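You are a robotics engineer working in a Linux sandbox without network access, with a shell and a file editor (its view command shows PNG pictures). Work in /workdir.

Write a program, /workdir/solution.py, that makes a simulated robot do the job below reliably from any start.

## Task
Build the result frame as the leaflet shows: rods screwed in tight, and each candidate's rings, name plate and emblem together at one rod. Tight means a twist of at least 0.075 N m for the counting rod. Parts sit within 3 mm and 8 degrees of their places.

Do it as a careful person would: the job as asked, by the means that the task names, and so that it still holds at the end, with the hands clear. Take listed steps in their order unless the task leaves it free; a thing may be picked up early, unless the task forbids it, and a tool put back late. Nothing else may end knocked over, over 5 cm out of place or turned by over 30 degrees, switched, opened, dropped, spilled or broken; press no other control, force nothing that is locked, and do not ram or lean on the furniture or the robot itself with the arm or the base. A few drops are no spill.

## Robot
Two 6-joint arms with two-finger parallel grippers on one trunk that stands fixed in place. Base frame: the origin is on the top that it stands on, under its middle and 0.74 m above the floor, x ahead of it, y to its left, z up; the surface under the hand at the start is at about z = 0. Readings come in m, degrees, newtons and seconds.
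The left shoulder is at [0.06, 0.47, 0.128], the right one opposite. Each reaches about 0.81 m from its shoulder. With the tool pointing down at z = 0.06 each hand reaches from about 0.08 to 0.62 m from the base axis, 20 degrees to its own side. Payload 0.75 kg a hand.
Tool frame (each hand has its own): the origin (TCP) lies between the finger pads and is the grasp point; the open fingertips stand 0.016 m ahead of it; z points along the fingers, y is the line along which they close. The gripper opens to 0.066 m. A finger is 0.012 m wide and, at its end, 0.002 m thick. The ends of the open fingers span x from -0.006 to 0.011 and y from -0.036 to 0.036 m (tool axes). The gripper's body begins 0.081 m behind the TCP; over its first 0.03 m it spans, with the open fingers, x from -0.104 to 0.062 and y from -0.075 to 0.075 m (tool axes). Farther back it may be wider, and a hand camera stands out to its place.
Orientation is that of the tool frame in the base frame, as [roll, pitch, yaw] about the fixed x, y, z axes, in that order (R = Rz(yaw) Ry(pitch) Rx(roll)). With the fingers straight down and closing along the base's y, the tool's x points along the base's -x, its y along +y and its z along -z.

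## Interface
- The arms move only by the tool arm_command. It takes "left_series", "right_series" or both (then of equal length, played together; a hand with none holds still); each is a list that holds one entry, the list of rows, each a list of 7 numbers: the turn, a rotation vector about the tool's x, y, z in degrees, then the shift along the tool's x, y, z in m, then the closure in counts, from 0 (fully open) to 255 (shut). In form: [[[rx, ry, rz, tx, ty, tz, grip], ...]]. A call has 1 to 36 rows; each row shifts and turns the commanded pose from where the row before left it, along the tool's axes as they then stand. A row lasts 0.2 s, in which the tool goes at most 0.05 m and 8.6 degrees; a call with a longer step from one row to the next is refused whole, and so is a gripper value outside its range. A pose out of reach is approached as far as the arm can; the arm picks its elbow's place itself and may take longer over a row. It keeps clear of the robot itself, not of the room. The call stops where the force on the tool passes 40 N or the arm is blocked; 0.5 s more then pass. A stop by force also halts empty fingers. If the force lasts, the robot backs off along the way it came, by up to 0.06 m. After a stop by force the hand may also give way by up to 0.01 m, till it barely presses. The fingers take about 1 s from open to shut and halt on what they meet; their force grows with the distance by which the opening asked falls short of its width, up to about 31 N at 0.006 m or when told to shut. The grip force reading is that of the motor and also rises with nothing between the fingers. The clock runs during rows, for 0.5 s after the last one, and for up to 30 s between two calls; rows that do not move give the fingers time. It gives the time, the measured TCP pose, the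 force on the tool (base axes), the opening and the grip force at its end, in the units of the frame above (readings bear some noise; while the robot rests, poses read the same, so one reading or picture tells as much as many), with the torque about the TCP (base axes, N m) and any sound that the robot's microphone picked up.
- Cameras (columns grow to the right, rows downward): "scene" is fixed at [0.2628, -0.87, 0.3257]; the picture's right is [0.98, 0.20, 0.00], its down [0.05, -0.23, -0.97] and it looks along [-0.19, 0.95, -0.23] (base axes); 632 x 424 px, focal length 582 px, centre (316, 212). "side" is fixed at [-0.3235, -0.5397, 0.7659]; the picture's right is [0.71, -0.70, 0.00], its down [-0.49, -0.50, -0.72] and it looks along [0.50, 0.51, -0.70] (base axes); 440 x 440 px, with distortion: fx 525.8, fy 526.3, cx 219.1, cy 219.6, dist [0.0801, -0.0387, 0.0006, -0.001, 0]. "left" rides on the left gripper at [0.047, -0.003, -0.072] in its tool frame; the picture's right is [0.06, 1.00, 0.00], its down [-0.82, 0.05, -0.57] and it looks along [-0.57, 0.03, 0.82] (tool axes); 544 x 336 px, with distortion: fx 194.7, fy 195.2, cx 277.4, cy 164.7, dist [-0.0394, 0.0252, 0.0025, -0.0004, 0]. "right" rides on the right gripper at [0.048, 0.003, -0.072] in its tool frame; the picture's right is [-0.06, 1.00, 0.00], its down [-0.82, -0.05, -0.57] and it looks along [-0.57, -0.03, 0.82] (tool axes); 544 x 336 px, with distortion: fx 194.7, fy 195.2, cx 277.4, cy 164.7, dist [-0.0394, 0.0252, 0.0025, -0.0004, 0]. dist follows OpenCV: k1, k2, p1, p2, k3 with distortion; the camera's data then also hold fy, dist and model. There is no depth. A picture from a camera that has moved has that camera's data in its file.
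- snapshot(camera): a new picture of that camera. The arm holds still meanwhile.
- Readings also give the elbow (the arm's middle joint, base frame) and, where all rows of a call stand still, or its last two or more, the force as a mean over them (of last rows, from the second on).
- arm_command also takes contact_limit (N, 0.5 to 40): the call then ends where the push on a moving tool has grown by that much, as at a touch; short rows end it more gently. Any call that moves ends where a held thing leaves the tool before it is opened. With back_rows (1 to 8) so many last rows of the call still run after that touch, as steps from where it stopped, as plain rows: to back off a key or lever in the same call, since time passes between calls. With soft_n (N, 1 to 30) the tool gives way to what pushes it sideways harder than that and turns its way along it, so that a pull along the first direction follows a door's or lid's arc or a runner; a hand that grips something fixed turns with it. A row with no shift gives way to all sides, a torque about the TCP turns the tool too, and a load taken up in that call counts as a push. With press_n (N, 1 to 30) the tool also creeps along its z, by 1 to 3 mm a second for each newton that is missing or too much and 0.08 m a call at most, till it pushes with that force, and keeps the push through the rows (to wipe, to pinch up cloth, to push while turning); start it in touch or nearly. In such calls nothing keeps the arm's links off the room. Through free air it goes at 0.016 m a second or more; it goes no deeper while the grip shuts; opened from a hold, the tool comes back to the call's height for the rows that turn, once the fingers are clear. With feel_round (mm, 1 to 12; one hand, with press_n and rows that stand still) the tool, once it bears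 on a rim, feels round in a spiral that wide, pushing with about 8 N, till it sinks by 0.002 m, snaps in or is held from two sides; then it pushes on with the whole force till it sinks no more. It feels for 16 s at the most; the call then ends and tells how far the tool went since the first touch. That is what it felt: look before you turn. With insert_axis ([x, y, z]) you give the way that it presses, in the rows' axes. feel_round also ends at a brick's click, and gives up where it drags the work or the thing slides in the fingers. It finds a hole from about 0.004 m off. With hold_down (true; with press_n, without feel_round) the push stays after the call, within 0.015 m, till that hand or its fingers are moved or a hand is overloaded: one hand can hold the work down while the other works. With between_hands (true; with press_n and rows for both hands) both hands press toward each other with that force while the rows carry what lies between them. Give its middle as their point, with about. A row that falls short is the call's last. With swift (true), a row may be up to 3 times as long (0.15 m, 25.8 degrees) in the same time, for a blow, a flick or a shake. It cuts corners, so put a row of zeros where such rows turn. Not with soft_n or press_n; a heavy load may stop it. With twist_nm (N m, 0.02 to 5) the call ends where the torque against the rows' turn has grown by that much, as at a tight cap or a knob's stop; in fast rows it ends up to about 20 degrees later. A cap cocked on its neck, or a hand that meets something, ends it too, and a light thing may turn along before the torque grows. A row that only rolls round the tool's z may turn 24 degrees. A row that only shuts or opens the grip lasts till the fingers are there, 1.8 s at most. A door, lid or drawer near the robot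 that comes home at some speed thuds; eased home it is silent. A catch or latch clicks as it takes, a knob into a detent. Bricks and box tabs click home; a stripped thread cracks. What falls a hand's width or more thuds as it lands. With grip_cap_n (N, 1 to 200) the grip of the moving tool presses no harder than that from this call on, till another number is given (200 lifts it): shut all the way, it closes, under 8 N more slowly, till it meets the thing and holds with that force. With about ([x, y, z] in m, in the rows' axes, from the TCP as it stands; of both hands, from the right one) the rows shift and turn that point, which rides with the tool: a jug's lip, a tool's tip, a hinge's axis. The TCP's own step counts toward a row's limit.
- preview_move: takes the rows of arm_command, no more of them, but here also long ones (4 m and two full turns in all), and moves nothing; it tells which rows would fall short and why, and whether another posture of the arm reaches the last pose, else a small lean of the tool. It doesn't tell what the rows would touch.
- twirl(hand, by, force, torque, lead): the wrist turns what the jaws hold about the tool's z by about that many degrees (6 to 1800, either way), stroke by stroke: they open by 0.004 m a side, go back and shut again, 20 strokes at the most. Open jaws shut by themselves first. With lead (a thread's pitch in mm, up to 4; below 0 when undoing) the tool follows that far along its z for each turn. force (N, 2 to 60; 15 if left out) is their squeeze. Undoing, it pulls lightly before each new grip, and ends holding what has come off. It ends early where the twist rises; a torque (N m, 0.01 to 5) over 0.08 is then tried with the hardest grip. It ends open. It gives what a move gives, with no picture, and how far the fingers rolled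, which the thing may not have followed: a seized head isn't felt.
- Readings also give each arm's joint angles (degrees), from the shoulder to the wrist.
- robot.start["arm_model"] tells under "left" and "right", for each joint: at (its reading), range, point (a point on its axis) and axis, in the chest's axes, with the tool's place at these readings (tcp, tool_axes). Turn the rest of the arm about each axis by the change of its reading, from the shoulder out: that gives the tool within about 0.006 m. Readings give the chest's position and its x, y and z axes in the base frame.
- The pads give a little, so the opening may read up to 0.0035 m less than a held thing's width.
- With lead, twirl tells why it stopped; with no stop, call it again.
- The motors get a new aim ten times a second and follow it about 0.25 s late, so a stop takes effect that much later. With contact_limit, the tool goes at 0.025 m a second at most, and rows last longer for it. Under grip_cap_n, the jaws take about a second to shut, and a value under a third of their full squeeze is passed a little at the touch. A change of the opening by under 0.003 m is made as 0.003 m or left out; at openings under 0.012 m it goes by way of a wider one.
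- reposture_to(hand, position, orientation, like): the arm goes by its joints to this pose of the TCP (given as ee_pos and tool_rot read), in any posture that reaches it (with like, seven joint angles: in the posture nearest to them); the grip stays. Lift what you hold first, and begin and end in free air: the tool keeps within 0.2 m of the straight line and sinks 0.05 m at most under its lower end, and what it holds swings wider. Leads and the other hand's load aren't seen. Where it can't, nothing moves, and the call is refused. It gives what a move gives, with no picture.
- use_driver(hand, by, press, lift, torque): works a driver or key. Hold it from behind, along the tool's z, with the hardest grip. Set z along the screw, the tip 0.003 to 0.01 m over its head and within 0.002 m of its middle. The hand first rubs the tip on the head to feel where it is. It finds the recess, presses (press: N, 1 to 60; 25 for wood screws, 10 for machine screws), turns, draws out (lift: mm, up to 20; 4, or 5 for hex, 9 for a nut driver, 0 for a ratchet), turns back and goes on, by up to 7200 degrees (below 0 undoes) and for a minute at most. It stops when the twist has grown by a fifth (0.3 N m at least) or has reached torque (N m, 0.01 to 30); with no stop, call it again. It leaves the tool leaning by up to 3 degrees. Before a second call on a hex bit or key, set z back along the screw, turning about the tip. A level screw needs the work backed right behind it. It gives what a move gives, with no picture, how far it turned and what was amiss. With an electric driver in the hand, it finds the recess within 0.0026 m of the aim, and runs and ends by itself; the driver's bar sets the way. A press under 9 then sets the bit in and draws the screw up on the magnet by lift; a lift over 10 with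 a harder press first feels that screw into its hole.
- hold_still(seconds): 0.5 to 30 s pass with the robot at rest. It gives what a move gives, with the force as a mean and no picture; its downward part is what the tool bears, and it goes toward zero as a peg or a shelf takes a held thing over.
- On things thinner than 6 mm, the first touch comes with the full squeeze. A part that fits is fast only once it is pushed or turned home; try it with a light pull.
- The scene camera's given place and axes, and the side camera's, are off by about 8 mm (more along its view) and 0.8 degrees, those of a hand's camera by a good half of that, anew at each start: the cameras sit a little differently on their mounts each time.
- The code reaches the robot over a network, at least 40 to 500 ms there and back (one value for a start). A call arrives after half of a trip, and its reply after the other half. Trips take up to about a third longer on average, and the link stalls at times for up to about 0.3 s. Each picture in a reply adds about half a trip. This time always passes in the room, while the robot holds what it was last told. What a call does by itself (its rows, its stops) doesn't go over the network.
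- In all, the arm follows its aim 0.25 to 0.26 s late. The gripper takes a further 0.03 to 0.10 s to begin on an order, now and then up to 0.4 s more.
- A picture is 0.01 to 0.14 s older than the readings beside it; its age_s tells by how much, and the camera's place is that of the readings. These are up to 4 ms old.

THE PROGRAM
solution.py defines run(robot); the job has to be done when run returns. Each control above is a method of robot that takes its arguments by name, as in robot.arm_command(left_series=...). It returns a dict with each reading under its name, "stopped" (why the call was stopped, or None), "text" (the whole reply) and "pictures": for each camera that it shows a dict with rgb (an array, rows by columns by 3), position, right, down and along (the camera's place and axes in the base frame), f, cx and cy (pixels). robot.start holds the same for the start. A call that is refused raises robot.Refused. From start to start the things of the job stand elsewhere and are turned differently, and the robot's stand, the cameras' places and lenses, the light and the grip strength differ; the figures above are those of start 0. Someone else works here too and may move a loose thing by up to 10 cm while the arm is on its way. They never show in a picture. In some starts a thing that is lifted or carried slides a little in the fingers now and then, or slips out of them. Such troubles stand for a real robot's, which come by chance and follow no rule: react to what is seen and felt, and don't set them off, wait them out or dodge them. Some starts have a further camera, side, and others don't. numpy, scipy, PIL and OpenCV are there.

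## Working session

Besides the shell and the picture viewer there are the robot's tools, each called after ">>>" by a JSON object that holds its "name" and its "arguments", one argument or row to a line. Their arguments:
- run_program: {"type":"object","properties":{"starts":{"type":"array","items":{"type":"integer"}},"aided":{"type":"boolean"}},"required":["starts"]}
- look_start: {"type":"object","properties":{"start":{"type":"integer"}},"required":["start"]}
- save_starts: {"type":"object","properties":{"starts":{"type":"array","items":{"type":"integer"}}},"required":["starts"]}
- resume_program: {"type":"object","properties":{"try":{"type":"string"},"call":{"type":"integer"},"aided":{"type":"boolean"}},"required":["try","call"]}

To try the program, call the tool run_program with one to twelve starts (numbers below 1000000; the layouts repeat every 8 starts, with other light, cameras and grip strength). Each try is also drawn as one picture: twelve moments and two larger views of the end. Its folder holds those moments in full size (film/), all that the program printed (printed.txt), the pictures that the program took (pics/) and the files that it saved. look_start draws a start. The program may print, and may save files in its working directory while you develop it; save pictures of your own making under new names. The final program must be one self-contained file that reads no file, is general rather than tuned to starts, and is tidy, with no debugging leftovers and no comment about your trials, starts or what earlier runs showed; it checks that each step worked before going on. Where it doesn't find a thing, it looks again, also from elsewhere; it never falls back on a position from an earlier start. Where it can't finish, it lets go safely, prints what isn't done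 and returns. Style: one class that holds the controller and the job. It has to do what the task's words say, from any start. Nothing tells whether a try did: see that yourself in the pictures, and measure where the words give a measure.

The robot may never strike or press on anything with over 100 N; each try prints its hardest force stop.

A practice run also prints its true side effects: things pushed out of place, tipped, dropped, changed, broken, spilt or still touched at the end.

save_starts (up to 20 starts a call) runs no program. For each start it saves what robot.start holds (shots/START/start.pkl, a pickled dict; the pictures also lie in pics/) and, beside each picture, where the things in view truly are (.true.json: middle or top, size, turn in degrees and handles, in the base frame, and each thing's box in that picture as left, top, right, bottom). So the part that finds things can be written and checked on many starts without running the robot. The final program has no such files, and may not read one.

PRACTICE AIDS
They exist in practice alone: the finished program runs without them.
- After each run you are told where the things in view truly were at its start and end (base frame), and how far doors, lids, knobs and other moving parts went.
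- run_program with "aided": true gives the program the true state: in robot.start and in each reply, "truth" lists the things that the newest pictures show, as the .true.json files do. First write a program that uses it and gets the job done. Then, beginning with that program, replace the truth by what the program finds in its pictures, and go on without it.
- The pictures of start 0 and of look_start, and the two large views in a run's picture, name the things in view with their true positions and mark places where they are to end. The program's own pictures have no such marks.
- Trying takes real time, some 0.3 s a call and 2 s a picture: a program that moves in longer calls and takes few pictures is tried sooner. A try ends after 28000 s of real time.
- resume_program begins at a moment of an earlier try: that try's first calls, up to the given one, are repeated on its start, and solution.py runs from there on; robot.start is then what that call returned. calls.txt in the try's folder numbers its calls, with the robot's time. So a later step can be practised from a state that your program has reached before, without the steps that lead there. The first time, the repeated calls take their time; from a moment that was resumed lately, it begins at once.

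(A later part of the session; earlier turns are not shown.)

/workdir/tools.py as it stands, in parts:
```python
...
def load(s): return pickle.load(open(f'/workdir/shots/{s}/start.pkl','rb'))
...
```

```bash
cd /workdir && cat src/c_move.py
```

```text
    # ------------------------------------------------------------ moving

    def joints(self, arm):
        return inverse(arm.hand, self.read_tool(arm.hand))

    def tool(self, arm):
        return self.true_tool(arm, self.joints(arm))

    def width(self, arm):
        return self.reading[arm.hand + "_width"]

    @staticmethod
    def solve(arm, tool):
        """The joint readings at which the tool truly has this pose; None if the arm cannot take it."""
        stand = shift(*shoulder_of(arm.hand))
        joints = inverse(arm.hand, stand @ inv(from_twist(arm.errors[:6])) @ inv(stand) @ tool)
        if joints is None:
            return None
        joints = joints - np.degrees(arm.errors[6:12])
        return joints if ((JOINT_LOW <= joints) & (joints <= JOINT_HIGH)).all() else None

    def send(self, arm, rows, **options):
        """Plays rows, and tells whether they ran to their end."""
        for start in range(0, len(rows), 36):
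            part = [[*map(float, row), arm.grip] for row in rows[start:start + 36]]
            self.reading = self.robot.arm_command(**{arm.hand + "_series": [part]}, **options)
            if self.reading["stopped"] or "out of reach" in self.reading["text"]:
                self.rebase(arm)
                return False
        return True

    def rebase(self, arm):
        """Notes that the arm's aim now lies where the arm is."""
        arm.command = arm.command - arm.slack + self.joints(arm) - arm.expected
        arm.expected, arm.slack = self.joints(arm), np.zeros(6)

    def relax(self, arm):
        """Takes the aim back to where the arm is, so that it neither presses nor creeps."""
        before = arm.command
        self.rebase(arm)
        self.send(arm, self.rows_between(arm, np.linspace(before, arm.command, 3)))

    def roll(self, arm, angle):
        """Turns the wrist about the fingers' axis and returns the twist that it then reads."""
        count, change = int(abs(angle) / 22) + 1, -SIDE[arm.hand] * angle * np.eye(6)[5]
        arm.command, arm.expected = arm.command + change, arm.expected + change
        self.send(arm, [[0, 0, angle / count, 0, 0, 0]] * count)
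        return self.reading[arm.hand + "_moment"][2]

    def play(self, arm, path, speed=0.035, **options):
        """Moves through a list of joint angles. Each joint's aim leads it by what its friction takes."""
        last, aims = self.joints(arm), [arm.command]
        for joints in path:
            reach = norm(apply(forward(arm.hand, joints), [0, 0, -WRIST_TO_TCP])[:2] - shoulder_of(arm.hand)[:2])
            lead = np.sign(joints - last) * np.array([0.2, 0.1 + 1.1 * reach, 0.35, 0.1, 0.1, 0.2])
            lead = np.where(abs(joints - last) > 0.02, lead, arm.slack)
            aims.append(aims[-1] + joints - last + lead - arm.slack)
            last, arm.slack = joints, lead
        aims = np.array(aims)
        fine = np.concatenate([np.linspace(a, b, int(abs(b - a).max() / 3) + 1, endpoint=False)
                               for a, b in zip(aims, aims[1:])] + [aims[-1:]])
        steps = self.rows_between(arm, fine)
        length = np.r_[0, np.cumsum(np.maximum(norm(steps[:, 3:], axis=1) / speed, norm(steps[:, :3], axis=1) / 6.5))]
        phase = np.linspace(0, 1, int(length[-1] * 1.25) + 2)
        along = (phase - 0.2 * np.sin(2 * np.pi * phase) / (2 * np.pi)) * length[-1]
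        arm.command, arm.expected, arm.parked = aims[-1], last, False
        return self.send(arm, self.rows_between(arm, np.array([np.interp(along, length, q) for q in fine.T]).T), **options)

    @staticmethod
    def rows_between(arm, path):
        poses = [forward(arm.hand, joints) for joints in path]
        steps = np.array([to_twist(inv(a) @ b) for a, b in zip(poses, poses[1:])])
        return np.c_[np.degrees(steps[:, 3:]), steps[:, :3]]

    def straight(self, arm, start, goal):
        """Joint angles along the straight way between two poses, as far as it is within reach."""
        twist = to_twist(inv(start) @ goal)
        path = []
        for part in np.linspace(0, 1, int(norm(twist[:3]) / 0.012 + norm(twist[3:]) / 0.15) + 2)[1:]:
            joints = self.solve(arm, start @ from_twist(twist * part))
            if joints is None:
                break
            path.append(joints)
        return path

    def move(self, arm, goal, point=(0, 0, 0), speed=0.02, **options):
        """A straight move that ends with a point of the tool in its place. The wrist's joints stick and
        slip, so small corrections are left to the first three joints."""
        path, now = self.straight(arm, self.tool(arm), goal), self.joints(arm)
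        if not path:
            return False
        still = (abs(path[-1] - now) < 0.6) & (np.arange(6) >= 3)
        for i, joints in enumerate(path):
            wanted, joints = apply(self.true_tool(arm, joints), point), np.where(still, now, joints)
            at = apply(self.true_tool(arm, joints), point)
            slope = np.array([apply(self.true_tool(arm, joints + 0.01 * e), point) - at for e in np.eye(6)[:3]]).T / 0.01
            path[i] = joints + np.r_[np.linalg.solve(slope, wanted - at), 0, 0, 0]
        return self.play(arm, path, speed, **options)

    def offset(self, arm, goal, point=(0, 0, 0)):
        return apply(self.tool(arm), point) - apply(goal, point)

    def lag(self, arm, point):
        """How far a point of the tool is above where the arm's aim would put it, friction aside."""
        return apply(self.read_tool(arm.hand), point)[2] - apply(forward(arm.hand, arm.command - arm.slack), point)[2]

    def settle(self, arm, goal, point=(0, 0, 0), within=0.001, tries=6):
        """Corrects till a point of the tool is in its place, and tells whether it got there."""
        for attempt in range(tries + 1):
            off, angle = self.offset(arm, goal, point), np.degrees(norm(to_twist(inv(goal) @ self.tool(arm))[3:]))
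            if norm(off[:2]) < within and abs(off[2]) < max(within, 0.001) and angle < 1.2:
                return True
            if attempt == tries or not self.move(arm, goal, point):
                return False

    def set_grip(self, arm, width, **options):
        arm.grip = int(np.clip(round(255 * (1 - width / 0.066)), 0, 255))
        self.send(arm, np.zeros((1, 6)), **options)
        return self.width(arm)

    def hand_points(self, width, load=None):
        """Points on the gripper at this opening, and on what it holds, in the tool's frame."""
        fingers = self.finger_points + np.sign(self.finger_points[:, 1:2] + 1e-9) * Y * width / 2
        tips = self.finger_points[:, 1] == 0
        points = [self.body_points, fingers, fingers[tips] * [1, -1, 1]]
        return np.concatenate(points + ([apply(load.pose, load.points)] if load else []))

    def clearance(self, points, without=(), limit=0.03):
        """How far these points are from the room and from the parts that are not held."""
        least = limit
        bodies = [(part.pose, part.solids) for part in self.parts
                  if part.pose is not None and part.holder is None and not any(part is other for other in without)]
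        low, high = points.min(0), points.max(0)
        for pose, solids in bodies + [(np.eye(4), self.room)]:
            for s in solids:
                centre = apply(pose, s.centre)
                if norm(centre - np.clip(centre, low, high)) < s.radius + least:
                    near = points[((points - centre) ** 2).sum(1) < (s.radius + least) ** 2]
                    if len(near):
                        least = min(least, depth_in([s], apply(inv(pose), near)).min())
        return least

    def climb(self, arm, pose, height):
        """Joint angles from a pose up to a height. Where the arm is too short, the tool leans outwards."""
        outwards = np.cross(unit((pose[:3, 3] - shoulder_of(arm.hand)) * [1, 1, 0]), Z)
        path, lean = [], 0
        for z in np.linspace(pose[2, 3], max(height, pose[2, 3]), int(max(height - pose[2, 3], 0) / 0.02) + 2):
            while True:
                joints = self.solve(arm, shift(*pose[:2, 3], z) @ turn(outwards, lean) @ shift(*-pose[:3, 3]) @ pose)
                if joints is not None and (joints[2] > 30 or z - pose[2, 3] < 0.03):
                    break
                lean += 4
                if lean > 40:
                    return None
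            path.append(joints)
        return path

    def route(self, arm, goal):
        """Up, across and down to a pose, as low as leaves the hand and its load well clear of everything."""
        start, points = self.tool(arm), self.hand_points(self.width(arm), arm.load)
        hub = self.solve(arm, shift(0.25, 0.24 * SIDE[arm.hand], 0.28) @ pointing_down(0))
        best, best_room = None, 0.0
        lowest = min(start[2, 3], goal[2, 3])
        for height, detour in [(h, d) for d in (False, True) for h in np.arange(lowest, 0.34, 0.025)]:
            up, down = self.climb(arm, start, height), self.climb(arm, goal, height)
            if up is None or down is None:
                continue
            stops = [up[-1], np.r_[hub[:5], (up[-1][5] + down[-1][5]) / 2], down[-1]] if detour else [up[-1], down[-1]]
            across = [q for a, b in zip(stops, stops[1:])
                      for q in np.linspace(a, b, int((abs(b - a) / [3, 3, 3, 6, 6, 10]).max()) + 2)]
            room = 0.02
            for joints in across:
                swept = apply(self.true_tool(arm, joints), points)
                room = min(room, self.clearance(swept, limit=0.02), swept[:, 2].min() - 0.06)
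                if room <= best_room:
                    break
            else:
                best, best_room = up[1:] + across[1:] + down[-2::-1], room
                if room >= 0.02:
                    break
        return best

    def travel(self, arm, goal):
        path = self.route(arm, goal)
        return path is not None and self.play(arm, path)

    def reaches(self, arm, goal, rise):
        """Asks the robot whether it would go to a pose, coming down on it from so high."""
        path = self.route(arm, shift(0, 0, rise) @ goal)
        if path is None:
            return False
        path = [self.joints(arm)] + path[::-len(path) // 24][::-1] + self.straight(
            arm, shift(0, 0, rise) @ goal, shift(0, 0, -0.004) @ goal)[::-2][::-1]
        rows = self.rows_between(arm, np.array(path) - path[0] + arm.command - arm.slack)
        try:
            reply = self.robot.preview_move(**{arm.hand + "_series": [[[*map(float, row), arm.grip] for row in rows]]})
        except self.robot.Refused:
            return False
        return "fall short" not in reply["text"]

    def look(self, arm):
        return self.make_view(arm, self.robot.snapshot(camera=arm.hand)["pictures"][arm.hand])

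    def park(self, arm):
        arm.parked = arm.parked or self.travel(arm, shift(0.28, 0.42 * SIDE[arm.hand], 0.26) @ pointing_down(0))

    def make_way(self, arm):
        self.park(self.arms["left" if arm.hand == "right" else "right"])

    def survey(self, arm, stations):
        """Pictures from stations given for the right hand as x, y, z, azimuth and tilt."""
        views, s = [], -SIDE[arm.hand]
        self.make_way(arm)
        for x, y, z, azimuth, tilt in stations:
            if self.travel(arm, shift(x, s * y, z) @ pointing_down(s * azimuth, tilt)):
                views.append(self.look(arm))
        return views
```

```bash
cd /workdir && cat src/d_job.py
```

```text
    # ------------------------------------------------------------ keeping track of the parts

    def take_stock(self):
        """Surveys the table with both hands, calibrates them and finds the parts."""
        views = [view for arm in self.arms.values() for view in self.survey(arm, STATIONS)]
        if not self.calibrate(views):
            return False
        for part in self.parts:
            if part.pose is None and part.kind != "rod":
                self.find(views, part)
        self.fit(views, [part for part in self.parts if part.pose is not None], RESTING, (3, 2), list(self.arms.values()))
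        self.fill_rack()
        return True

    def fill_rack(self):
        for k, rod in enumerate(self.rods):
            if not rod.done and rod.holder is None:
                rod.pose = self.rack.pose @ shift(0, (1 - k) * RACK_PITCH * MM, (RACK_FLOOR + STUD_LENGTH) * MM)

    def confirm(self, views, part, spread=REVISITED):
        """Refines a part's pose in close pictures, and tells whether it is about where it was."""
        before = part.pose
        if part is self.base or part is self.rack:
            part.pose = shift(*before[:2, 3]) @ turn(Z, yaw_of(before))
        if self.support(self.fit(views, [part], spread, (12, 7, 4, 2))) > 0.5:
            return True
        part.pose = before
        return False

    def search(self, part, views=()):
        """Finds a part that is not where it was: in the last picture, or else all over the table."""
        views, side = list(views), np.sign(part.pose[1, 3]) if part.pose is not None else 1
        rounds = [(arm, [station]) for arm in sorted(self.arms.values(), key=lambda arm: -side * SIDE[arm.hand])
                  for station in STATIONS]
        for arm, stations in rounds:
            if len(views) > 1 and self.find(views, part):
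                return True
            views += self.survey(arm, stations)
        return self.find(views, part)

    # ------------------------------------------------------------ planning a grip

    def grasps(self, part):
        """The ways to take a part: the tool's pose in the part's frame, its tilt and the width."""
        for (rank, (height, direction, width)), angle, tilt in product(enumerate(part.grips), part.turns, TILTS):
            grip = part.pose @ shift(0, 0, height * MM) @ turn(Z, direction + angle)
            if abs(grip[2, 0]) < 0.3:
                tool = shift(*grip[:3, 3]) @ pointing_down(yaw_of(grip) - 90, tilt) @ shift(*-PAD)
                tool[2, 3] += max(0, 0.0035 - apply(tool, self.finger_points)[:, 2].min())
                yield SimpleNamespace(pose=inv(part.pose) @ tool, tilt=tilt, width=width * MM, rank=rank,
                                      middle=np.array([0, 0, height * MM]), across=turn(Z, direction + angle)[:3, 0])

    def merit(self, arm, tool, width, rise, part):
        """How well an arm can come straight down to a pose from so high; None if it cannot."""
        joints = [self.solve(arm, shift(0, 0, z) @ tool) for z in (0, rise)]
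        if any(q is None for q in joints):
            return None
        points = self.hand_points(width)
        room = min(self.clearance(apply(shift(0, 0, z) @ tool, points), [part], 0.012)
                   for z in np.linspace(0, rise, 3))
        slack = np.minimum(np.min(joints, axis=0) - JOINT_LOW, JOINT_HIGH - np.max(joints, axis=0))
        cramped = np.maximum(0, [10, 10, 25, 10, 15, 20] - slack).sum()
        return None if room < -0.001 else 10 * np.sqrt(max(room, 0) / 0.012) - 0.15 * cramped - 0.02 * abs(joints[0][3])

    def plans(self, part, seat):
        """The ways to bring a part to a seat, best first: arm, grasp and the turn with which it arrives."""
        plans, arrivals = [], {}
        for arm, grasp in product(self.arms.values(), self.grasps(part)):
            tool = part.pose @ grasp.pose
            if any(arm is other and norm(to_twist(inv(tool) @ pose)) < 0.3 for other, pose in self.failed):
                continue
            start = self.merit(arm, tool, self.opening(grasp), self.approach(part, tool), part)
            for angle in part.turns if start is not None else ():
                end = seat @ turn(Z, angle) @ grasp.pose
                key = arm.hand, (np.round(end, 3) + 0.0).tobytes()
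                if key not in arrivals:
                    arrivals[key] = self.merit(arm, end, grasp.width + RELEASE, self.entry(part, seat) + HOVER, part)
                if arrivals[key] is not None:
                    swing = abs(self.solve(arm, tool)[5] - self.solve(arm, end)[5])
                    lean = abs(grasp.tilt - 20 * (part.kind == "rod"))
                    score = start + arrivals[key] - 0.06 * lean - 0.004 * swing - 2 * grasp.rank
                    plans.append(SimpleNamespace(arm=arm, grasp=grasp, turn=turn(Z, angle), score=score))
        return sorted(plans, key=lambda plan: -plan.score)

    def plan(self, part, seat):
        """The best of those ways whose grasp the robot agrees to reach; None if there is none."""
        refused = []
        for plan in self.plans(part, seat):
            if not any(plan.grasp is grasp and plan.arm is arm for arm, grasp in refused):
                tool = part.pose @ plan.grasp.pose
                self.make_way(plan.arm)
                if self.reaches(plan.arm, tool, self.approach(part, tool)):
                    return plan
                refused.append((plan.arm, plan.grasp))
        return None

    @staticmethod
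    def opening(grasp):
        return min(grasp.width + 0.015, 0.066)

    def approach(self, part, tool):
        """How far above its grasp the fingers clear the part's top."""
        return apply(part.pose, part.points)[:, 2].max() - apply(tool, self.finger_points)[:, 2].min() + 0.02

    def entry(self, part, seat):
        """How far above its seat a part meets what takes it."""
        if part.kind == "ring":
            return self.base.pose[2, 3] + (BASE_TOP + ROD_LENGTH) * MM - seat[2, 3]
        return part.entry * MM

    # ------------------------------------------------------------ handling a part

    def holds(self, arm, grasp):
        return abs(self.width(arm) - grasp.width + 0.0015) < 0.003

    def pick(self, arm, part, grasp):
        """Looks at a part from above, takes it and lifts it. Tells whether it is in the hand."""
        stand = self.rack if part.kind == "rod" else part
        tool = part.pose @ grasp.pose
        rise = self.approach(part, tool)
        self.set_grip(arm, self.opening(grasp))
        above = shift(0, 0, rise) @ tool
        if not self.travel(arm, above) or not self.settle(arm, above, within=0.004, tries=2):
            self.failed.append((arm, tool))
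            return False
        view = self.look(arm)
        if not self.confirm([view], stand):
            self.search(stand, [view])
            return False
        if stand is self.rack:
            self.fill_rack()
        tool = part.pose @ grasp.pose
        self.move(arm, shift(0, 0, rise / 2) @ tool, PAD)
        self.move(arm, shift(0, 0, 0.004) @ tool, PAD)
        self.settle(arm, tool, PAD, within=0.0012, tries=4)
        self.relax(arm)
        found = inv(self.tool(arm)) @ part.pose
        if norm(self.offset(arm, tool, PAD)) < 0.004:
            self.set_grip(arm, 0)
        if arm.grip == 255 and self.holds(arm, grasp):
            part.pose, part.holder, arm.load = self.clasped(found, grasp), arm, part
        else:
            self.failed.append((arm, tool))
            self.set_grip(arm, self.opening(grasp))
        self.move(arm, shift(0, 0, 0.05 if stand is self.rack else 0.03) @ self.tool(arm))
        return arm.load is part

    @staticmethod
    def clasped(pose, grasp):
        """A part's pose in the tool's frame once the fingers have squared and centred it."""
        middle, across = apply(pose, grasp.middle), pose[:3, :3] @ grasp.across
        squared = from_twist(np.r_[middle * [1, 0, 1], np.cross(across, Y * np.sign(across[1]))])
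        return squared @ shift(*-middle) @ pose

    def check_load(self, views, part):
        """Fits the held part to pictures, and follows it if it has slid or swivelled in the fingers."""
        before, hinge = part.pose, self.hinge(part.pose)
        best = self.agreement(self.fit(views, [part], HELD, (4, 2, 2), plain=True)) + 0.05, part.pose
        for slide, swivel in product((0, -0.004, 0.004), (0, -5, 5, -10, 10, -16, 16)):
            part.pose = hinge @ shift(0, 0, slide) @ turn(Y, swivel) @ inv(hinge) @ before
            score = self.agreement(self.fit(views, [part], SLID, (7, 4, 2), priors=[before], plain=True))
            off = to_twist(inv(hinge) @ part.pose @ inv(before) @ hinge)
            score -= 0.01 * norm(off / SLID / [2, 2, 1, 2, 1, 2])
            if score > best[0]:
                best = score, part.pose
        part.pose = best[1]
        return best[0]

    def sink(self, arm, part, mouth, depth, spiral=SPIRAL):
        """Lowers the held part in short steps. While it bears on a rim, it is pressed lightly and led
        round in a widening spiral. Tells whether it got so far below the mouth."""
        tip, goal = self.tip(part), mouth @ inv(part.pose)
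        free = []
        for height in (0.009, 0.006, 0.004, 0.0025):
            self.move(arm, shift(0, 0, height) @ goal, tip)
            free.append(self.lag(arm, tip))
        touches = 0
        for _ in range(len(spiral) + 15):
            height, push = self.offset(arm, goal, tip)[2], self.lag(arm, tip) - np.mean(free)
            self.step_note(arm, goal, tip, push)
            touches += push > PUSH / 2
            if height < -depth or touches == len(spiral):
                break
            self.move(arm, shift(*spiral[touches], height - np.clip(PUSH - push, -0.002, 0.002)) @ goal, tip)
        self.relax(arm)
        return height < -depth

    @staticmethod
    def tip(part):
        """The middle of a held part's lower end, in the tool's frame."""
        return apply(part.pose, [0, 0, part.points[:, 2].min()])

    def insert(self, arm, part, place, grasp):
        """Brings the held part to its place on the base and lowers it in, feeling whether it goes."""
        entry = self.entry(part, self.base.pose @ place)
        surface = None
        for attempt, aside in enumerate(NEARBY):
            above = shift(0, 0, entry + HOVER) @ self.base.pose @ place @ inv(part.pose)
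            if attempt:
                self.move(arm, shift(0, 0, max(0, -self.offset(arm, above)[2])) @ self.tool(arm))
            elif not self.travel(arm, above):
                return False
            view = self.look(arm)
            if not self.holds(arm, grasp):
                return False
            self.check_load(view, part)
            self.confirm([view], self.base)
            mouth = shift(*aside, entry) @ self.base.pose @ place
            if part.kind == "rod":
                if surface is None:
                    surface = self.press(arm, part, mouth @ shift(0, 0.008), [0.005])
                    self.move(arm, shift(0, 0, 0.005) @ self.tool(arm))
                entered = self.press(arm, part, mouth, [surface + 0.007]) > surface + entry / 2
            else:
                entered = self.press(arm, part, mouth, [0.006, 0.0095]) > 0.0055
            if entered and self.lower(arm, part, self.base.pose @ place) and self.holds(arm, grasp):
                return True
        return False

    def lower(self, arm, part, seat):
        """Takes a part that has entered down to its seat; a ring as far as the rod lets the hand come."""
        goal, tip = seat @ inv(part.pose), self.tip(part)
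        if part.kind == "ring":
            points = self.hand_points(self.width(arm))
            while self.clearance(apply(goal, points)) < 0.002:
                goal = shift(0, 0, 0.002) @ goal
        while self.offset(arm, goal, tip)[2] > 0.008:
            height = self.offset(arm, goal, tip)[2]
            step = shift(0, 0, max(0.004, height - 0.03)) @ goal
            self.move(arm, step, tip, speed=0.012)
            if norm(self.offset(arm, step, tip)) > 0.0045 or self.offset(arm, goal, tip)[2] > height - 0.001:
                self.relax(arm)
                return False
        self.move(arm, shift(0, 0, -0.003) @ goal, tip, speed=0.004)
        off = self.offset(arm, goal, tip)
        self.relax(arm)
        return norm(off[:2]) < 0.0045 and off[2] < 0.0025

    def release(self, arm, grasp):
        """Opens the fingers a little, draws them up clear of the part and turns the camera on it."""
        part, tool = arm.load, self.tool(arm)
        part.pose, part.holder, arm.load = tool @ part.pose, None, None
        self.set_grip(arm, grasp.width + RELEASE)
        top = max(apply(part.pose, part.points)[:, 2].max(), (BASE_TOP + ROD_LENGTH) * MM)
        rise = top - apply(tool, self.finger_points)[:, 2].min() + 0.02
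        self.play(arm, self.climb(arm, tool, tool[2, 3] + rise), speed=0.02)
        self.set_grip(arm, 0.066)
        if lean_of(tool) > 15:
            self.travel(arm, tool @ shift(0, 0, rise / tool[2, 2]))

    def is_seated(self, arm, part, place):
        """Looks whether a part sits in its place on the base."""
        view = self.look(arm)
        part.pose = self.base.pose @ place
        self.confirm([view], self.base)
        part.pose = self.base.pose @ place
        seen = self.confirm([view], part, REVISITED / 4 + HELD)
        off = inv(self.base.pose @ place) @ part.pose
        return seen and norm(off[:3, 3]) < 0.003 and lean_of(off) < 5

    def put_in(self, part, place):
        """Takes a part from where it is to its place on the base, trying again where that fails."""
        self.failed = []
        for _ in range(6):
            if part.pose is None and not self.search(part):
                return False
            plan = self.plan(part, self.base.pose @ place)
            if plan is None:
                return False
            arm, turned = plan.arm, place @ plan.turn
            if not self.pick(arm, part, plan.grasp):
                continue
            if not self.insert(arm, part, turned, plan.grasp):
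                return False
            self.release(arm, plan.grasp)
            return self.is_seated(arm, part, turned) or True
        return False

    def attach(self, part, place):
        """From now on a part counts as a piece of the base."""
        self.base.solids = self.base.solids + moved(part.solids, place)
        part.pose, part.done = None, True

    # ------------------------------------------------------------ screwing a rod in

    def grip_rod(self, arm, rod, place, azimuth, inset):
        """Grips a standing rod from above, this far from the wrist's axis."""
        def goal():
            return self.base.pose @ place @ shift(0, 0, 0.08) @ pointing_down(azimuth) @ shift(-inset)
        self.settle(arm, goal(), within=0.002, tries=2)
        self.confirm([self.look(arm)], self.base)
        rod.pose = self.base.pose @ place @ shift(0, 0, THREAD_LENGTH / 2 * MM)
        self.settle(arm, goal(), within=0.0008, tries=4)
        self.relax(arm)
        return self.set_grip(arm, 0) > 0.007

    def screw(self, rod, place):
        """Turns a rod in stroke by stroke till the twist rises, then tightens it till the fingers slip."""
        stand = self.base.pose @ place
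        arm = self.arms["left" if stand[1, 3] > 0.05 else "right"]
        self.make_way(arm)
        self.set_grip(arm, 0.028)
        upright = stand @ shift(0, 0, 0.08) @ pointing_down(0)
        first = (-SIDE[arm.hand] * self.solve(arm, upright)[5] + 150)
        start = stand @ shift(0, 0, 0.08) @ pointing_down(first)
        self.travel(arm, shift(0, 0, 0.07) @ start)
        loose, seated = [], False
        for stroke in range(16):
            if not self.grip_rod(arm, rod, place, first, 0.001):
                return False
            turned = 0
            while turned < 300 and not seated:
                twist, turned = self.roll(arm, 30), turned + 30
                if stroke and twist > np.median(loose) + 0.05:
                    seated = np.mean([self.roll(arm, 5) for _ in range(3)]) > np.median(loose) + 0.05
                    turned += 15
                else:
                    loose.append(twist)
            self.set_grip(arm, 0.028)
            self.roll(arm, -turned)
            if seated:
                break
        twists = []
        for _ in range(5 * seated):
            self.grip_rod(arm, rod, place, first, 0.0025)
            twists.append(np.mean([self.roll(arm, 6) for _ in range(4)]) - np.median(loose))
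            self.set_grip(arm, 0.028)
            self.roll(arm, -24)
            if len(twists) > 1 and np.mean(twists[-2:]) > TIGHT:
                break
        self.note("screw", stroke, turned, np.median(loose), np.std(loose), np.round(twists, 3))
        self.move(arm, shift(0, 0, 0.06) @ self.tool(arm))
        return seated

    # ------------------------------------------------------------ the steps

    def steps(self):
        """The leaflet's steps in their order: each part with its place on the base."""
        def place(x, k, z):
            return shift(x * MM, (1 - k) * PITCH * MM, (BASE_TOP + z) * MM)
        bar = ROD_LENGTH - SOCKET_DEPTH
        return ([(rod, place(HOLE_X, k, 0)) for k, rod in enumerate(self.rods)]
                + [(ring, place(HOLE_X, k, n * RING_HEIGHT)) for k in range(3) for n, ring in enumerate(self.rings[k])]
                + [(plate, place(POCKET_X, k, 0)) for k, plate in enumerate(self.plates)]
                + [(self.bar, place(HOLE_X, 1, bar))]
                + [(emblem, place(HOLE_X, k, bar + BAR_HEIGHT)) for k, emblem in enumerate(self.emblems)])

    def fit_part(self, part, place):
        if part.kind == "rod":
            done = self.put_in(part, place @ shift(0, 0, THREAD_LENGTH * MM)) and self.screw(part, place)
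        else:
            done = self.put_in(part, place)
        if done:
            self.attach(part, place)
        return done

    def build(self):
        if self.take_stock():
            for part, place in self.steps():
                if not self.fit_part(part, place):
                    break
        for arm in self.arms.values():
            self.park(arm)
```

```bash
cd /workdir && cat devrun.py && echo ------- && cat x6.py && echo ------ && cat xfull.py && echo ----- && cat sm.py && echo ----- && cat sub.py && cat mk.sh && cat dv.py && cat v1.py
```

```text
# ======== dev harness
import pickle,time,traceback
np.set_printoptions(precision=1,suppress=True,linewidth=200)
LOG=[];SINKS=[];WID=[];TRACE=[];MARKS=[];T0=time.process_time();CALLS=[0]
def note(*a):
    print(*[round(x,3) if isinstance(x,float) else x for x in a],file=open('notes.txt','a'))
def state(J):
    return dict(parts=[(p.pose,p.holder and p.holder.hand,p.done) for p in J.parts],arms={h:(a.errors,a.lens.white) for h,a in J.arms.items()},
                extra={k:getattr(J,k) for k in KEEP if hasattr(J,k)})
KEEP=('faces','racked')
def mm(p): t=to_twist(p);return np.r_[t[:3]*1e3,np.degrees(t[3:])]
class Counting:
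    def __init__(s,r,start=None): s.r=r;s.start=start or r.start;s.Refused=r.Refused
    def __getattr__(s,k):
        f=getattr(s.r,k)
        def g(**kw):
            CALLS[0]+=1;r=f(**kw)
            if 'left_width' in r: WID.append((CALLS[0],r['time'],r['left_width'],r['right_width'],r['left_ee_pos'],r['right_ee_pos']))
            snd=[l for l in r.get('text','').split('\n') if 'sound' in l or 'heard' in l or 'out of reach' in l]
            if r.get('stopped') or snd: note('  !!',CALLS[0],r.get('stopped') or '',' '.join(snd)[:200])
            return r
        return g
class Dev(ResultFrameJob):
    tag=''
    def note(s,*a): note('  ',*a)
    def make_view(s,arm,pic):
        LOG.append(dict(tag=s.tag,cam=arm.hand,pic={**pic,'rgb':cv2.imencode('.png',pic['rgb'])[1]},r={k:v for k,v in s.reading.items() if k not in('pictures','text')},state=state(s),call=CALLS[0]))
        return super().make_view(arm,pic)
    def play(s,arm,path,*a,**k):
        q0,c0,s0=s.joints(arm),arm.command,arm.slack;r=super().play(arm,path,*a,**k)
        TRACE.append((arm.hand,q0,c0,s0,path[-1],arm.command,arm.slack,s.joints(arm),r,len(path)));return r
    def support(s,M):
        s.last=super().support(M);return s.last
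    def confirm(s,view,part,*a,**k):
        b=part.pose;r=super().confirm(view,part,*a,**k)
        d=mm(part.pose@inv(b)) if part.holder else np.r_[(part.pose-b)[:3,3]*1e3,mm(part.pose@inv(b))[3:]]
        if not(s.quiet and r and norm(d[:3])<2.5): note(f'    #{len(LOG)-1}',part.kind+'*'*bool(part.holder),'' if r else 'FAIL',f'{s.last:.2f}',d)
        return r
    quiet=False
    def screw(s,*a):
        s.quiet=True;r=super().screw(*a);s.quiet=False;return r
    def plan(s,part,seat):
        t=time.process_time();p=super().plan(part,seat)
        if p is None: note('  no plan')
        else: note('  plan',p.arm.hand,'tilt',p.grasp.tilt,'az',round(yaw_of(part.pose@p.grasp.pose@turn(Y,180))),round(yaw_of(seat@p.turn@p.grasp.pose@turn(Y,180))),'score',round(p.score,1),'at',part.pose[:3,3]*1e3,'cpu',round(time.process_time()-t,1))
        return p
    def step_note(s,arm,goal,tip,push): s.stepn.append(np.r_[s.offset(arm,goal,tip),push]*1e3)
    def sink(s,arm,part,*a,**k):
        s.stepn=[];r=super().sink(arm,part,*a,**k);S=np.array(s.stepn);SINKS.append((part.name,S,r))
        note('    press','' if r else 'MISS','n',len(S),'touch',int((S[:,3]>1.5).sum()),'end',S[-1],'w',round(s.width(arm)*1e3,1));return r
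    def lower(s,arm,part,seat):
        r=super().lower(arm,part,seat);note('    lowered','' if r else 'FAIL',s.offset(arm,seat@inv(part.pose),s.tip(part))*1e3,round(s.width(arm)*1e3,1));return r
    def check_load(s,views,part):
        b=part.pose;H=s.hinge(b);r=super().check_load(views,part);d=mm(inv(H)@part.pose@inv(b)@H)
        note(f'    #{len(LOG)-1} held',f'{r:.2f}',d,'WARN slid'*bool(norm(d[:3])>2.2 or abs(d[4])>2.5));return r
    def holds(s,arm,grasp):
        r=super().holds(arm,grasp)
        if not r: note('    WARN not held',s.width(arm),'call',CALLS[0])
        return r
    def reaches(s,*a):
        r=super().reaches(*a)
        if not r: note('    refused')
        return r
    def pick(s,arm,part,grasp):
        r=super().pick(arm,part,grasp)
        if not r: note('    pick FAILED',s.width(arm))
        return r
    def search(s,part,*a,**k):
        n=len(LOG);r=super().search(part,*a,**k);note('    SEARCH',part.name,r,len(LOG)-n,'pics',part.pose is not None and (part.pose[:3,3]*1e3,round(lean_of(part.pose))));return r
    def fit_part(s,part,place):
        MARKS.append(dict(call=CALLS[0],state=state(s),name=part.name));s.tag=part.name
        note(f'[{len(MARKS)-1}]',part.name,'call',CALLS[0],'t',round(s.reading['time']));r=super().fit_part(part,place)
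        if not r: note('  NOT DONE',part.name)
        dump(s);return r
    def extra(s,cam):
        p=s.robot.snapshot(camera=cam)['pictures'][cam];cv2.imwrite(f'x{len(LOG):03d}_{s.tag}_{cam}.png',p['rgb'][:,:,::-1])
def dump(J): pickle.dump(dict(log=LOG,trace=TRACE,start=J.robot.start,end=state(J),marks=MARKS,wid=WID,sinks=SINKS),open('log.pkl','wb'))
def devwrap(robot,f,start=None):
    J=Dev(Counting(robot,start))
    try: f(J)
    except Exception: note(traceback.format_exc());print(traceback.format_exc()[-600:])
    note('END done',sum(p.done for p in J.parts),'cpu',round(time.process_time()-T0,1),'sim',J.reading['time'],'pics',len(LOG));dump(J)
def load_state(J,st):
    for h,(e,w) in st['arms'].items(): J.arms[h].errors,J.arms[h].lens.white,J.arms[h].load=e,w,None
    J.base.solids=base_solids('wood');places={id(p):pl for p,pl in J.steps()}
    for p,(pose,h,done) in zip(J.parts,st['parts']):
        p.pose,p.holder,p.done=pose,h and J.arms[h],done
        if h: J.arms[h].load=p
        if done: J.attach(p,places[id(p)])
    for k,v in st.get('extra',{}).items(): setattr(J,k,v)
def resumed(robot,f,path,mark):
    """restore the state stored at mark `mark` of an earlier try"""
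    D=pickle.load(open('/workdir/runs/'+path+'/log.pkl','rb'))
    def g(J):
        m=D['marks'][mark];load_state(J,m['state']);CALLS[0]=m['call']
        J.reading=J.robot.hold_still(seconds=.5)
        for h,a in J.arms.items():
            a.command=a.expected=J.joints(a);a.grip=255 if J.reading[h+'_grasp_force']>10 else int(np.clip(round(255*(1-J.width(a)/.066)),0,255))
        f(J)
    devwrap(robot,g,D['start'])
def rest(J):
    for part,place in J.steps():
        if not part.done and not J.fit_part(part,place): break
    for a in J.arms.values(): J.park(a)
-------
def trials(J,part,place,errs,depth):
    J.tag=part.name;note('[0]',part.name,'call',CALLS[0])
    plan=J.plan(part,J.base.pose@place);arm=plan.arm;turned=place@plan.turn
    if not J.pick(arm,part,plan.grasp): return
    entry=J.entry(part,J.base.pose@turned)
    def above(h): return shift(0,0,entry+h)@J.base.pose@turned@inv(part.pose)
    J.travel(arm,above(.03))
    for e in errs:
        J.move(arm,shift(0,0,max(0,-J.offset(arm,above(.03))[2]))@J.tool(arm));V=[J.look(arm)];J.move(arm,above(.015));V.append(J.look(arm))
        J.check_load(V,part);J.confirm(V,J.base);note('   err',e)
        ok=J.sink(arm,part,shift(e[0]*MM,e[1]*MM,entry)@J.base.pose@turned,depth)
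    if ok: J.lower(arm,part,J.base.pose@turned)
    J.check_load([J.look(arm)],part)
    J.release(arm,plan.grasp);note('seated',J.is_seated(arm,part,turned));J.attach(part,place);dump(J)
def exp(J):
    J.take_stock();S=J.steps()
    for k in (15,13): trials(J,*S[k],[(0,0),(0,0),(1.2,0),(0,1.2),(-1.5,-1.5),(0,0)],.0055)
    for k in (0,1,2): trials(J,S[k][0],S[k][1]@shift(0,0,THREAD_LENGTH*MM),[(12,0),(0,0)] if k==1 else [(0,0)] if k==0 else [(1.5,1.5)],.003)
def run(robot): devwrap(robot,exp)
------
def run(robot): devwrap(robot,lambda J:J.build())
-----
"""sm.py RUN [start [step...]] : summary of a run's notes"""
import sys,glob,re
run=int(sys.argv[1]);st=sys.argv[2] if len(sys.argv)>2 else '*';want=sys.argv[3:]
for f in sorted(glob.glob(f'/workdir/runs/{run:03d}_start{st}/notes.txt'),key=lambda f:int(re.findall(r'start(\d+)',f)[0])):
    T=re.sub(r' +',' ',open(f).read()).replace('[ ','[').replace('-0. ','0 ').replace('0. ','0 ');B=re.split(r'\n(?=\[\d+\] )','\n'+T)
    if want:
        for b in B:
            if b and b.split(']')[0][1:] in want or (b is B[0] and 'h' in want): print('\n'.join(l[:150] for l in b.split('\n')))
        continue
    o=[];odd=[]
    for b in B:
        m=re.match(r'\[(\d+)\] (.*?) call',b);n=len(re.findall(r'^ press',b,re.M))
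        if m: o.append(f"{n}"+('' if b.count(' plan ')==1 else f"p{b.count(' plan ')}")+('|' if m[1] in('2','7','10','12','15','16') else ''))
        for l in b.split('\n'):
            if re.search('FAIL|NOT |SEARCH|!!|Error|no plan|RELAY|WARN',l): odd.append((f'[{m[1]}]' if m else '')+l[:95].replace(' [0 0 0 0 0 0.]','').replace(' [0 0 0 0 0 -0.]',''))
    sc=re.findall(r'screw (.*)',T)
    print(f.split('/')[3][4:],' '.join(o),(re.findall(r'END (.*)',T) or ['running'])[0],'\n    screw',' ; '.join(sc))
    for l in odd[:12]: print('   ',l)
-----
A,B,C,D=['/workdir/src/'+x for x in('a_head.py','b_see.py','c_move.py','d_job.py')]
def sub(f,a,b,n=1):
    s=open(f).read();assert s.count(a)>=1,(f,a);open(f,'w').write(s.replace(a,b) if n==0 else s.replace(a,b,n))
def between(f,a,b,new):
    s=open(f).read();i=s.index(a);j=s.index(b,i) if b else len(s);open(f,'w').write(s[:i]+new+s[j:])
#!/bin/sh
cd /workdir && cat src/[a-d]_*.py devrun.py $1 > solution.py && python -c "import ast;ast.parse(open('solution.py').read())"
"""dev helpers: load the program from its pieces, replay logs, draw overlays"""
import types,time,sys,glob,os
os.environ['OMP_NUM_THREADS']='1'
from tools import *
np.set_printoptions(precision=3,suppress=True,linewidth=170)
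exec(''.join(open(f).read() for f in sorted(glob.glob('/workdir/src/[a-d]_*.py'))))
def job_from(D,idx=None):
    J=ResultFrameJob(SimpleNamespace(start=D['start']));V=[]
    for l in (D['log'] if idx is None else [D['log'][i] for i in idx]):
        J.reading=l['r'];V.append(J.make_view(J.arms[l['cam']],l['pic']))
    return J,V
def overlay(J,v,k=2,parts=None,reach=2):
    im=cv2.resize(v.rgb,None,fx=k,fy=k,interpolation=cv2.INTER_CUBIC)
    for p in parts or J.parts:
        if p.pose is None: continue
        m=J.match(v,p,reach,p.holder is not None)
        if m is None: continue
        px=m.found-m.miss[:,None]*m.normal
        for (u,w),ok,o in zip(px,(m.weight>.15)&(abs(m.miss)<1.2),m.outer):
            cv2.circle(im,(int((u+.5)*k*16-8),int((w+.5)*k*16-8)),14,((0,255,255) if o else (255,255,255)) if ok else (255,0,0),-1,cv2.LINE_AA,4)
    return im
def truth(s):
    out={}
    for f in glob.glob(f'/workdir/shots/{s%8}/pics/*.true.json'):
        for t in json.load(open(f))['things']: out[(t['name'],tuple(t['centre']))]=t
    return list(out.values())
def replay(run,s):
    """returns J, log; view(J,l) restores the state of that moment and gives the view"""
    D=pickle.load(open(f'/workdir/runs/{run:03d}_start{s}/log.pkl','rb'));J=ResultFrameJob(SimpleNamespace(start=D['start']));J.D=D
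    for l in D['log']: l['pic']['rgb']=cv2.imdecode(l['pic']['rgb'],1)
    return J,D['log']
def load_state(J,st):
    for h,(e,w) in st['arms'].items(): J.arms[h].errors,J.arms[h].lens.white,J.arms[h].load=e,w,None
    J.base.solids=base_solids('wood');places={id(p):pl for p,pl in J.steps()}
    for p,(pose,h,done) in zip(J.parts,st['parts']):
        p.pose,p.holder,p.done=pose,h and J.arms[h],done
        if h: J.arms[h].load=p
        if done: J.attach(p,places[id(p)])
    for k,v in st.get('extra',{}).items(): setattr(J,k,v)
restore=load_state
def view(J,l):
    restore(J,l['state']);J.reading=l['r'];return J.make_view(J.arms[l['cam']],l['pic'])
from dv import *
# usage: v1.py run start k crop idx...
run,s,k=int(sys.argv[1]),int(sys.argv[2]),float(sys.argv[3]);crop=eval(sys.argv[4]);idx=[int(i) for i in sys.argv[5:]]
J,L=replay(run,s);ims=[]
for i in idx:
    v=view(J,L[i]);
    if i+1<len(L):
        st=L[i+1]['state']
        if L[i+1]['tag']==L[i]['tag'] and all((a[1]==b[1]) for a,b in zip(st['parts'],L[i]['state']['parts'])) and os.environ.get('NEXT'): restore(J,st)
    im=overlay(J,v,k) if not os.environ.get('RAW') else cv2.resize(v.rgb,None,fx=k,fy=k,interpolation=cv2.INTER_CUBIC)
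    if crop: x0,y0,x1,y1=crop;im=im[int(y0*k):int(y1*k),int(x0*k):int(x1*k)]
    ims.append(im)
sheet('a',ims,int(os.environ.get('COLS',3)),1,idx)
```

View /workdir/start0/pics/000_scene.png

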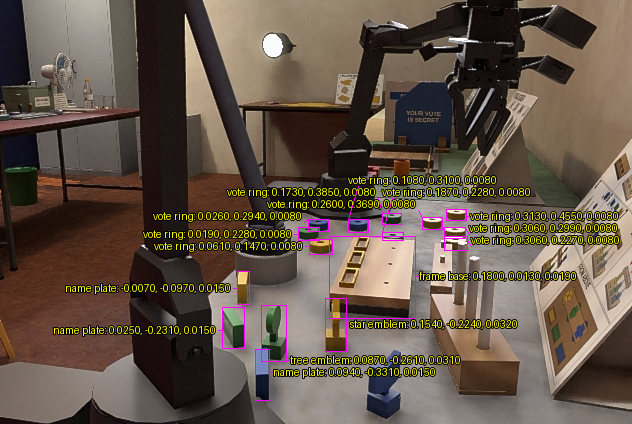

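```bash
cd /workdir && ls runs | tail -30 && python - <<'E'
import pickle,numpy as np,glob
np.set_printoptions(precision=1,suppress=True,linewidth=200)
for f in sorted(glob.glob('runs/018_*/log.pkl'))[:1]:
    D=pickle.load(open(f,'rb'))
    for n,S,r in D['sinks']:
        print(n,r,len(S),' '.join('(%.1f %.1f %.1f|%.1f)'%tuple(s) for s in S[:9]))
E
```

```text
006_start3
006_start4
006_start5
006_start6
006_start7
006_start8
006_start9
007_start0
007_start3
008_start0
008_start3
009_start3
010_start3
011_start3
012_start3
013_start3
014_start3
015_start0
015_start3
016_start0
017_start0
017_start1
017_start2
017_start4
017_start5
017_start6
017_start7
017_start9
018_start4
018_start7
blue plate True 7 (-0.1 -0.3 2.8|-0.2) (0.1 1.4 1.8|0.8) (0.2 -0.1 -0.7|0.3) (0.0 0.4 -2.1|0.9) (-0.1 0.3 -3.5|1.5) (-0.2 0.5 -4.9|1.6) (-0.4 0.3 -5.7|2.2)
blue plate True 19 (1.3 0.7 2.9|0.6) (0.0 -1.3 -0.9|-1.2) (-0.5 1.0 -1.4|0.3) (-0.3 1.1 -2.3|1.4) (0.3 0.3 -3.8|1.5) (0.3 0.4 -4.3|2.5) (0.3 0.4 -4.4|2.9) (0.1 0.4 -4.6|2.8) (0.2 0.4 -4.6|3.0)
blue plate False 28 (-0.3 0.8 2.9|0.8) (-2.6 0.1 0.8|0.7) (-1.4 -1.1 -1.8|0.1) (-0.7 1.3 -1.6|2.3) (-0.7 1.1 -1.7|2.9) (-0.5 0.1 -1.4|3.3) (-0.5 -0.0 -1.4|3.0) (-0.5 -0.2 -1.4|3.0) (-0.5 -0.0 -1.4|3.0)
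blue plate True 15 (-0.1 -0.1 4.2|0.5) (0.2 0.5 3.1|1.4) (0.1 1.6 3.3|3.2) (-0.0 -0.3 1.9|1.6) (0.1 0.9 1.8|2.9) (0.2 -0.2 1.2|2.5) (0.4 0.6 1.6|3.3) (0.3 0.1 1.4|2.9) (0.4 0.7 1.1|2.7)
blue plate False 31 (-0.2 -0.7 1.9|-0.9) (-0.4 1.0 0.4|-0.4) (-0.2 0.1 -0.9|0.3) (0.5 0.4 -1.2|2.0) (0.5 0.9 -1.2|3.0) (0.5 0.8 -1.2|3.0) (0.5 0.7 -1.2|3.0) (0.5 0.5 -1.2|3.0) (0.5 0.4 -1.2|3.0)
blue plate True 9 (0.2 0.4 3.2|1.0) (-0.1 -2.0 -0.1|-0.3) (-0.6 1.5 -0.8|1.0) (-0.5 1.8 -0.9|2.9) (0.2 0.5 -1.7|2.3) (-0.2 -0.2 -2.7|2.0) (-0.1 -0.2 -3.6|2.1) (-0.1 -0.1 -5.0|1.6) (-0.2 0.1 -6.8|1.2)
yellow plate True 8 (1.0 0.6 2.3|-0.4) (0.2 0.3 0.0|-0.7) (0.3 -0.3 -0.4|0.9) (0.3 -1.0 -0.2|3.1) (0.4 0.1 -1.5|1.7) (0.4 0.2 -3.4|1.1) (-0.4 1.2 -5.1|1.3) (-0.3 0.7 -7.2|0.9)
yellow plate True 6 (-0.0 -1.2 1.2|-0.4) (-0.9 0.3 -1.0|-0.6) (-0.5 0.3 -1.4|1.0) (0.2 0.5 -3.9|0.5) (0.4 0.3 -5.5|0.9) (0.6 0.5 -6.7|1.7)
yellow plate True 18 (0.4 -0.4 2.1|-1.2) (0.6 0.5 1.5|0.2) (0.3 -0.1 0.1|0.8) (-0.8 -0.1 -1.1|1.6) (-0.6 1.9 -0.7|3.3) (-0.7 0.1 -3.0|0.8) (-0.6 0.1 -3.0|2.8) (-0.6 0.1 -3.1|2.9) (-0.7 0.2 -3.7|2.4)
yellow plate True 6 (-0.4 -0.5 2.0|0.0) (-0.1 0.3 0.2|0.2) (-0.0 0.9 -1.0|1.0) (0.1 0.3 -2.0|2.0) (-0.0 -0.5 -3.7|1.3) (-0.2 -0.4 -6.1|0.6)
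yellow plate False 28 (0.1 -0.3 1.4|-1.7) (-1.0 1.6 1.5|0.3) (-0.6 0.9 -0.9|-0.1) (-0.5 1.0 -0.9|1.9) (-0.5 1.1 -1.0|2.9) (-0.0 -1.8 -1.1|3.0) (0.6 -1.9 -1.5|2.6) (1.2 1.8 -1.7|2.7) (1.2 1.9 -1.7|3.0)
yellow plate True 25 (0.8 0.2 4.4|0.7) (1.1 1.4 4.4|2.7) (-0.8 -0.1 2.1|0.7) (-1.6 -1.5 0.2|0.8) (-0.9 0.4 -0.9|1.7) (-0.7 0.8 -0.9|3.0) (0.2 0.6 -1.9|2.0) (0.4 0.6 -1.9|3.0) (0.3 0.7 -1.9|3.0)
rod True 4 (-0.7 -0.2 3.1|1.2) (0.3 -0.2 -0.6|-0.6) (-0.3 0.1 -1.0|0.9) (-0.6 -0.3 -4.3|-0.3)
rod False 27 (0.0 0.6 2.4|0.6) (0.2 -1.0 -0.1|0.2) (0.2 -0.4 -0.1|2.2) (0.3 0.4 -0.1|3.0) (0.4 0.5 -0.1|3.0) (0.3 0.6 -0.0|3.0) (0.3 0.6 -0.0|3.0) (0.2 0.6 -0.0|3.0) (0.3 0.7 -0.1|3.0)
rod True 5 (-0.4 -0.2 2.0|-0.4) (0.3 0.1 0.6|0.2) (0.6 1.4 -0.0|1.6) (0.2 -0.4 -2.2|0.8) (0.2 -0.3 -4.5|0.6)
rod True 7 (-0.1 0.1 2.1|-0.9) (0.3 1.4 0.7|-0.3) (0.4 1.7 0.7|1.7) (0.6 0.4 0.6|2.9) (0.5 0.2 0.6|3.0) (-0.1 -1.8 0.4|2.8) (-1.3 -2.6 -3.9|-1.2)
```

```bash
cd /workdir && python sm.py 17 | cut -c1-220 | head -70
```

```text
start0 2 2 11| done 2 cpu 26.0 sim 710.2 pics 56 
    screw 7 75 0.08 0.023 [0.1 0.1] ; 7 75 0.11 0.022 [0.1 0.1 0.1 0.1 0.1]
    [2] #44 held 0.92 [2.4 0.1 -0.7 0.2 0.3 0 ] WARN slid
    [2] #45 held 0.77 [1.8 0.3 -0.9 -0.2 1.4 0 ] WARN slid
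    [2] #54 rod FAIL 0.22
    [2] NOT DONE rod
start1 2 2 2| 1 1 1 2 0| done 7 cpu 44.3 sim 1012.8 pics 96 
    screw 7 45 0.07 0.021 [0.1 0.1] ; 7 165 0.11 0.022 [0 0.1 0.1 0.1] ; 3 285 0.105 0.024 [0 0 0 0 0.]
    [7] #67 ring FAIL 0.00
    [7] SEARCH yellow ring False 14 pics False
    [7] pick FAILED 0.057
    [7] SEARCH yellow ring False 14 pics False
    [7] NOT DONE yellow ring
start2 2 2 2| 4 1 2 1 1| 1 1 1| 1 2| 5 done 13 cpu 49.4 sim 1359.0 pics 95 
    screw 7 75 0.12 0.026 [0.1 0.1] ; 7 75 0.09 0.022 [0.1 0.1] ; 7 75 0.09 0.028 [0.1 0.1]
    [0] #15 held 0.82 [-0.7 -0.4 1. 0.1 -3.6 0 ] WARN slid
    [1] #29 rod FAIL 0.44
    [1] #31 base FAIL 0.49
    [2] #41 held 0.64 [1.7 -0.5 2.2 0.1 0.4 0 ] WARN slid
    [13] #89 held 0.44 [-0.5 -0.3 2.8 0 0.1 -0.1] WARN slid
    [13] #90 held 0.31 [7.6 0 -8.2 0 0.3 0 ] WARN slid
    [13] #92 held 0.43 [-6.7 0.1 -2.4 0 -5.7 0 ] WARN slid
    [13] #93 held 0.37 [2.4 -0.8 0.2 -0.1 -13.5 -0.2] WARN slid
    [13] #94 held 0.56 [0.6 -0.4 -2.3 0 -6.5 -0.1] WARN slid
    [13]ValueError: max() iterable argument is empty
start4 2 3 2| 1 1 1 1 2| 1 1 1| 1 9| 3 2 10| 1| 9 1 5 done 20 cpu 60.8 sim 1850.6 pics 139 
    screw 5 285 0.09 0.024 [0 0 0 0 0.] ; 7 105 0.12 0.023 [0.1 0.1] ; 7 75 0.12 0.026 [0.1 0.1]
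    [1] #30 held 0.90 [2.1 0.1 -0.3 -0.2 2.2 0 ] WARN slid
    [2] #43 held 0.93 [5.3 0 -0.1 0 1.8 0 ] WARN slid
    [5] #62 held 0.82 [-0.4 -0.3 4. 0 3.2 0 ] WARN slid
    [12] #85 held 0.94 [0.5 -0.2 -0.7 0 4.8 0 ] WARN slid
    [12] #87 held 0.92 [0.5 -0.1 -0.3 0 3.5 0 ] WARN slid
    [12] #89 held 0.94 [0.5 0 -0.3 0 4.3 0 ] WARN slid
    [12] #90 held 0.94 [0.4 0 -0.4 0 3.4 0 ] WARN slid
    [13] #95 held 0.62 [2.5 0 4.9 0 7.4 0 ] WARN slid
    [13] #96 held 0.85 [-3.4 0.1 -0.5 0 -8.4 -0.1] WARN slid
    [18] #130 held 0.74 [-4.9 0 -2. 0 -7.4 0 ] WARN slid
    [19] #134 held 0.49 [-5.5 0.1 -2.3 0 -9.5 0 ] WARN slid
    [19] #135 held 0.78 [5.4 0 1.2 0 9.4 0 ] WARN slid
start5 2 3 5| 1 3 1 1p2 1p2| 1 1 9| 2 2| 10 done 13 cpu 56.2 sim 1630.0 pics 114 
    screw 7 75 0.09 0.024 [0.1 0.1] ; 7 75 0.08 0.023 [0.1 0.1] ; 7 75 0.08 0.025 [0.1 0.1]
    [0] #15 held 0.80 [-1.7 0.1 0 -0.2 -1.3 0.1] WARN slid
    [1] #29 held 0.73 [4.4 -0.1 -1.2 0.1 4.1 0 ] WARN slid
    [6] #68 ring FAIL 0.00
    [6] SEARCH yellow ring True 1 pics (array([317.2, 368.9, 0 ]), 0)
    [6] pick FAILED 0.057
    [7] #73 ring FAIL 0.00
    [7] SEARCH yellow ring True 1 pics (array([251.4, 412.2, 0 ]), 0)
    [7] pick FAILED 0.057
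    [10] #85 held 0.79 [-1.6 -0.1 1.8 0 6. 0 ] WARN slid
    [10] #86 held 0.88 [1.6 -0.3 -1.7 0 -2.6 0 ] WARN slid
    [10] #92 held 0.88 [-0.3 0 -1.1 0 -4.9 0 ] WARN slid
    [13] #107 held 0.82 [5.6 0 -1.5 0 8.6 0 ] WARN slid
start6 2 3 7| 4 1 1 1 2| 1 1 1| 2 2| 10 done 13 cpu 52.2 sim 1448.1 pics 109 
    screw 7 105 0.08 0.03 [0.1 0.1] ; 7 45 0.09 0.026 [0.1 0.1 0 0.1 0.1] ; 7 75 0.11 0.019 [0.1 0.1]
    [1] #29 held 0.81 [6.1 0 -0.9 0 5.4 0 ] WARN slid
    [2] #45 held 0.76 [4.6 -0.3 -1. 0.1 1. 0 ] WARN slid
    [2] #46 held 0.79 [6.1 -0.1 -0.7 -0.1 5.9 0 ] WARN slid
    [2] #48 held 0.93 [5.2 0.1 -0.3 0 5.1 0 ] WARN slid
    [2] lowered FAIL [0 2.9 3.5] 10.7
    [2] lowered FAIL [1.1 3.6 3.1] 10.7
    [2] #50 held 0.84 [1.8 -0.2 -2.5 0.1 3.1 0 ] WARN slid
    [7] #78 held 0.78 [0.3 -0.4 2.1 0.1 2.7 0 ] WARN slid
    [13] #100 held 0.35 [2. 0.5 -3.7 0 3. 0.2] WARN slid
    [13] #104 held 0.62 [0.5 -0.5 2.7 0 3.3 -0.2] WARN slid
    [13] NOT DONE yellow plate
start7 3 4 2| 1 1 1 1 2| 2 7 9| 4 1| 5 5 2| 1| 2 3 1 done 20 cpu 58.9 sim 1839.1 pics 138 
    screw 7 45 0.09 0.021 [0.1 0.1] ; 7 75 0.11 0.023 [0.1 0.1] ; 7 105 0.11 0.027 [0.1 0.1]
    [0] #16 held 0.72 [5. -0.2 -0.5 0.1 3.6 0 ] WARN slid
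    [1] #30 held 0.94 [2.2 0 -1. -0.1 1.6 0 ] WARN slid
```

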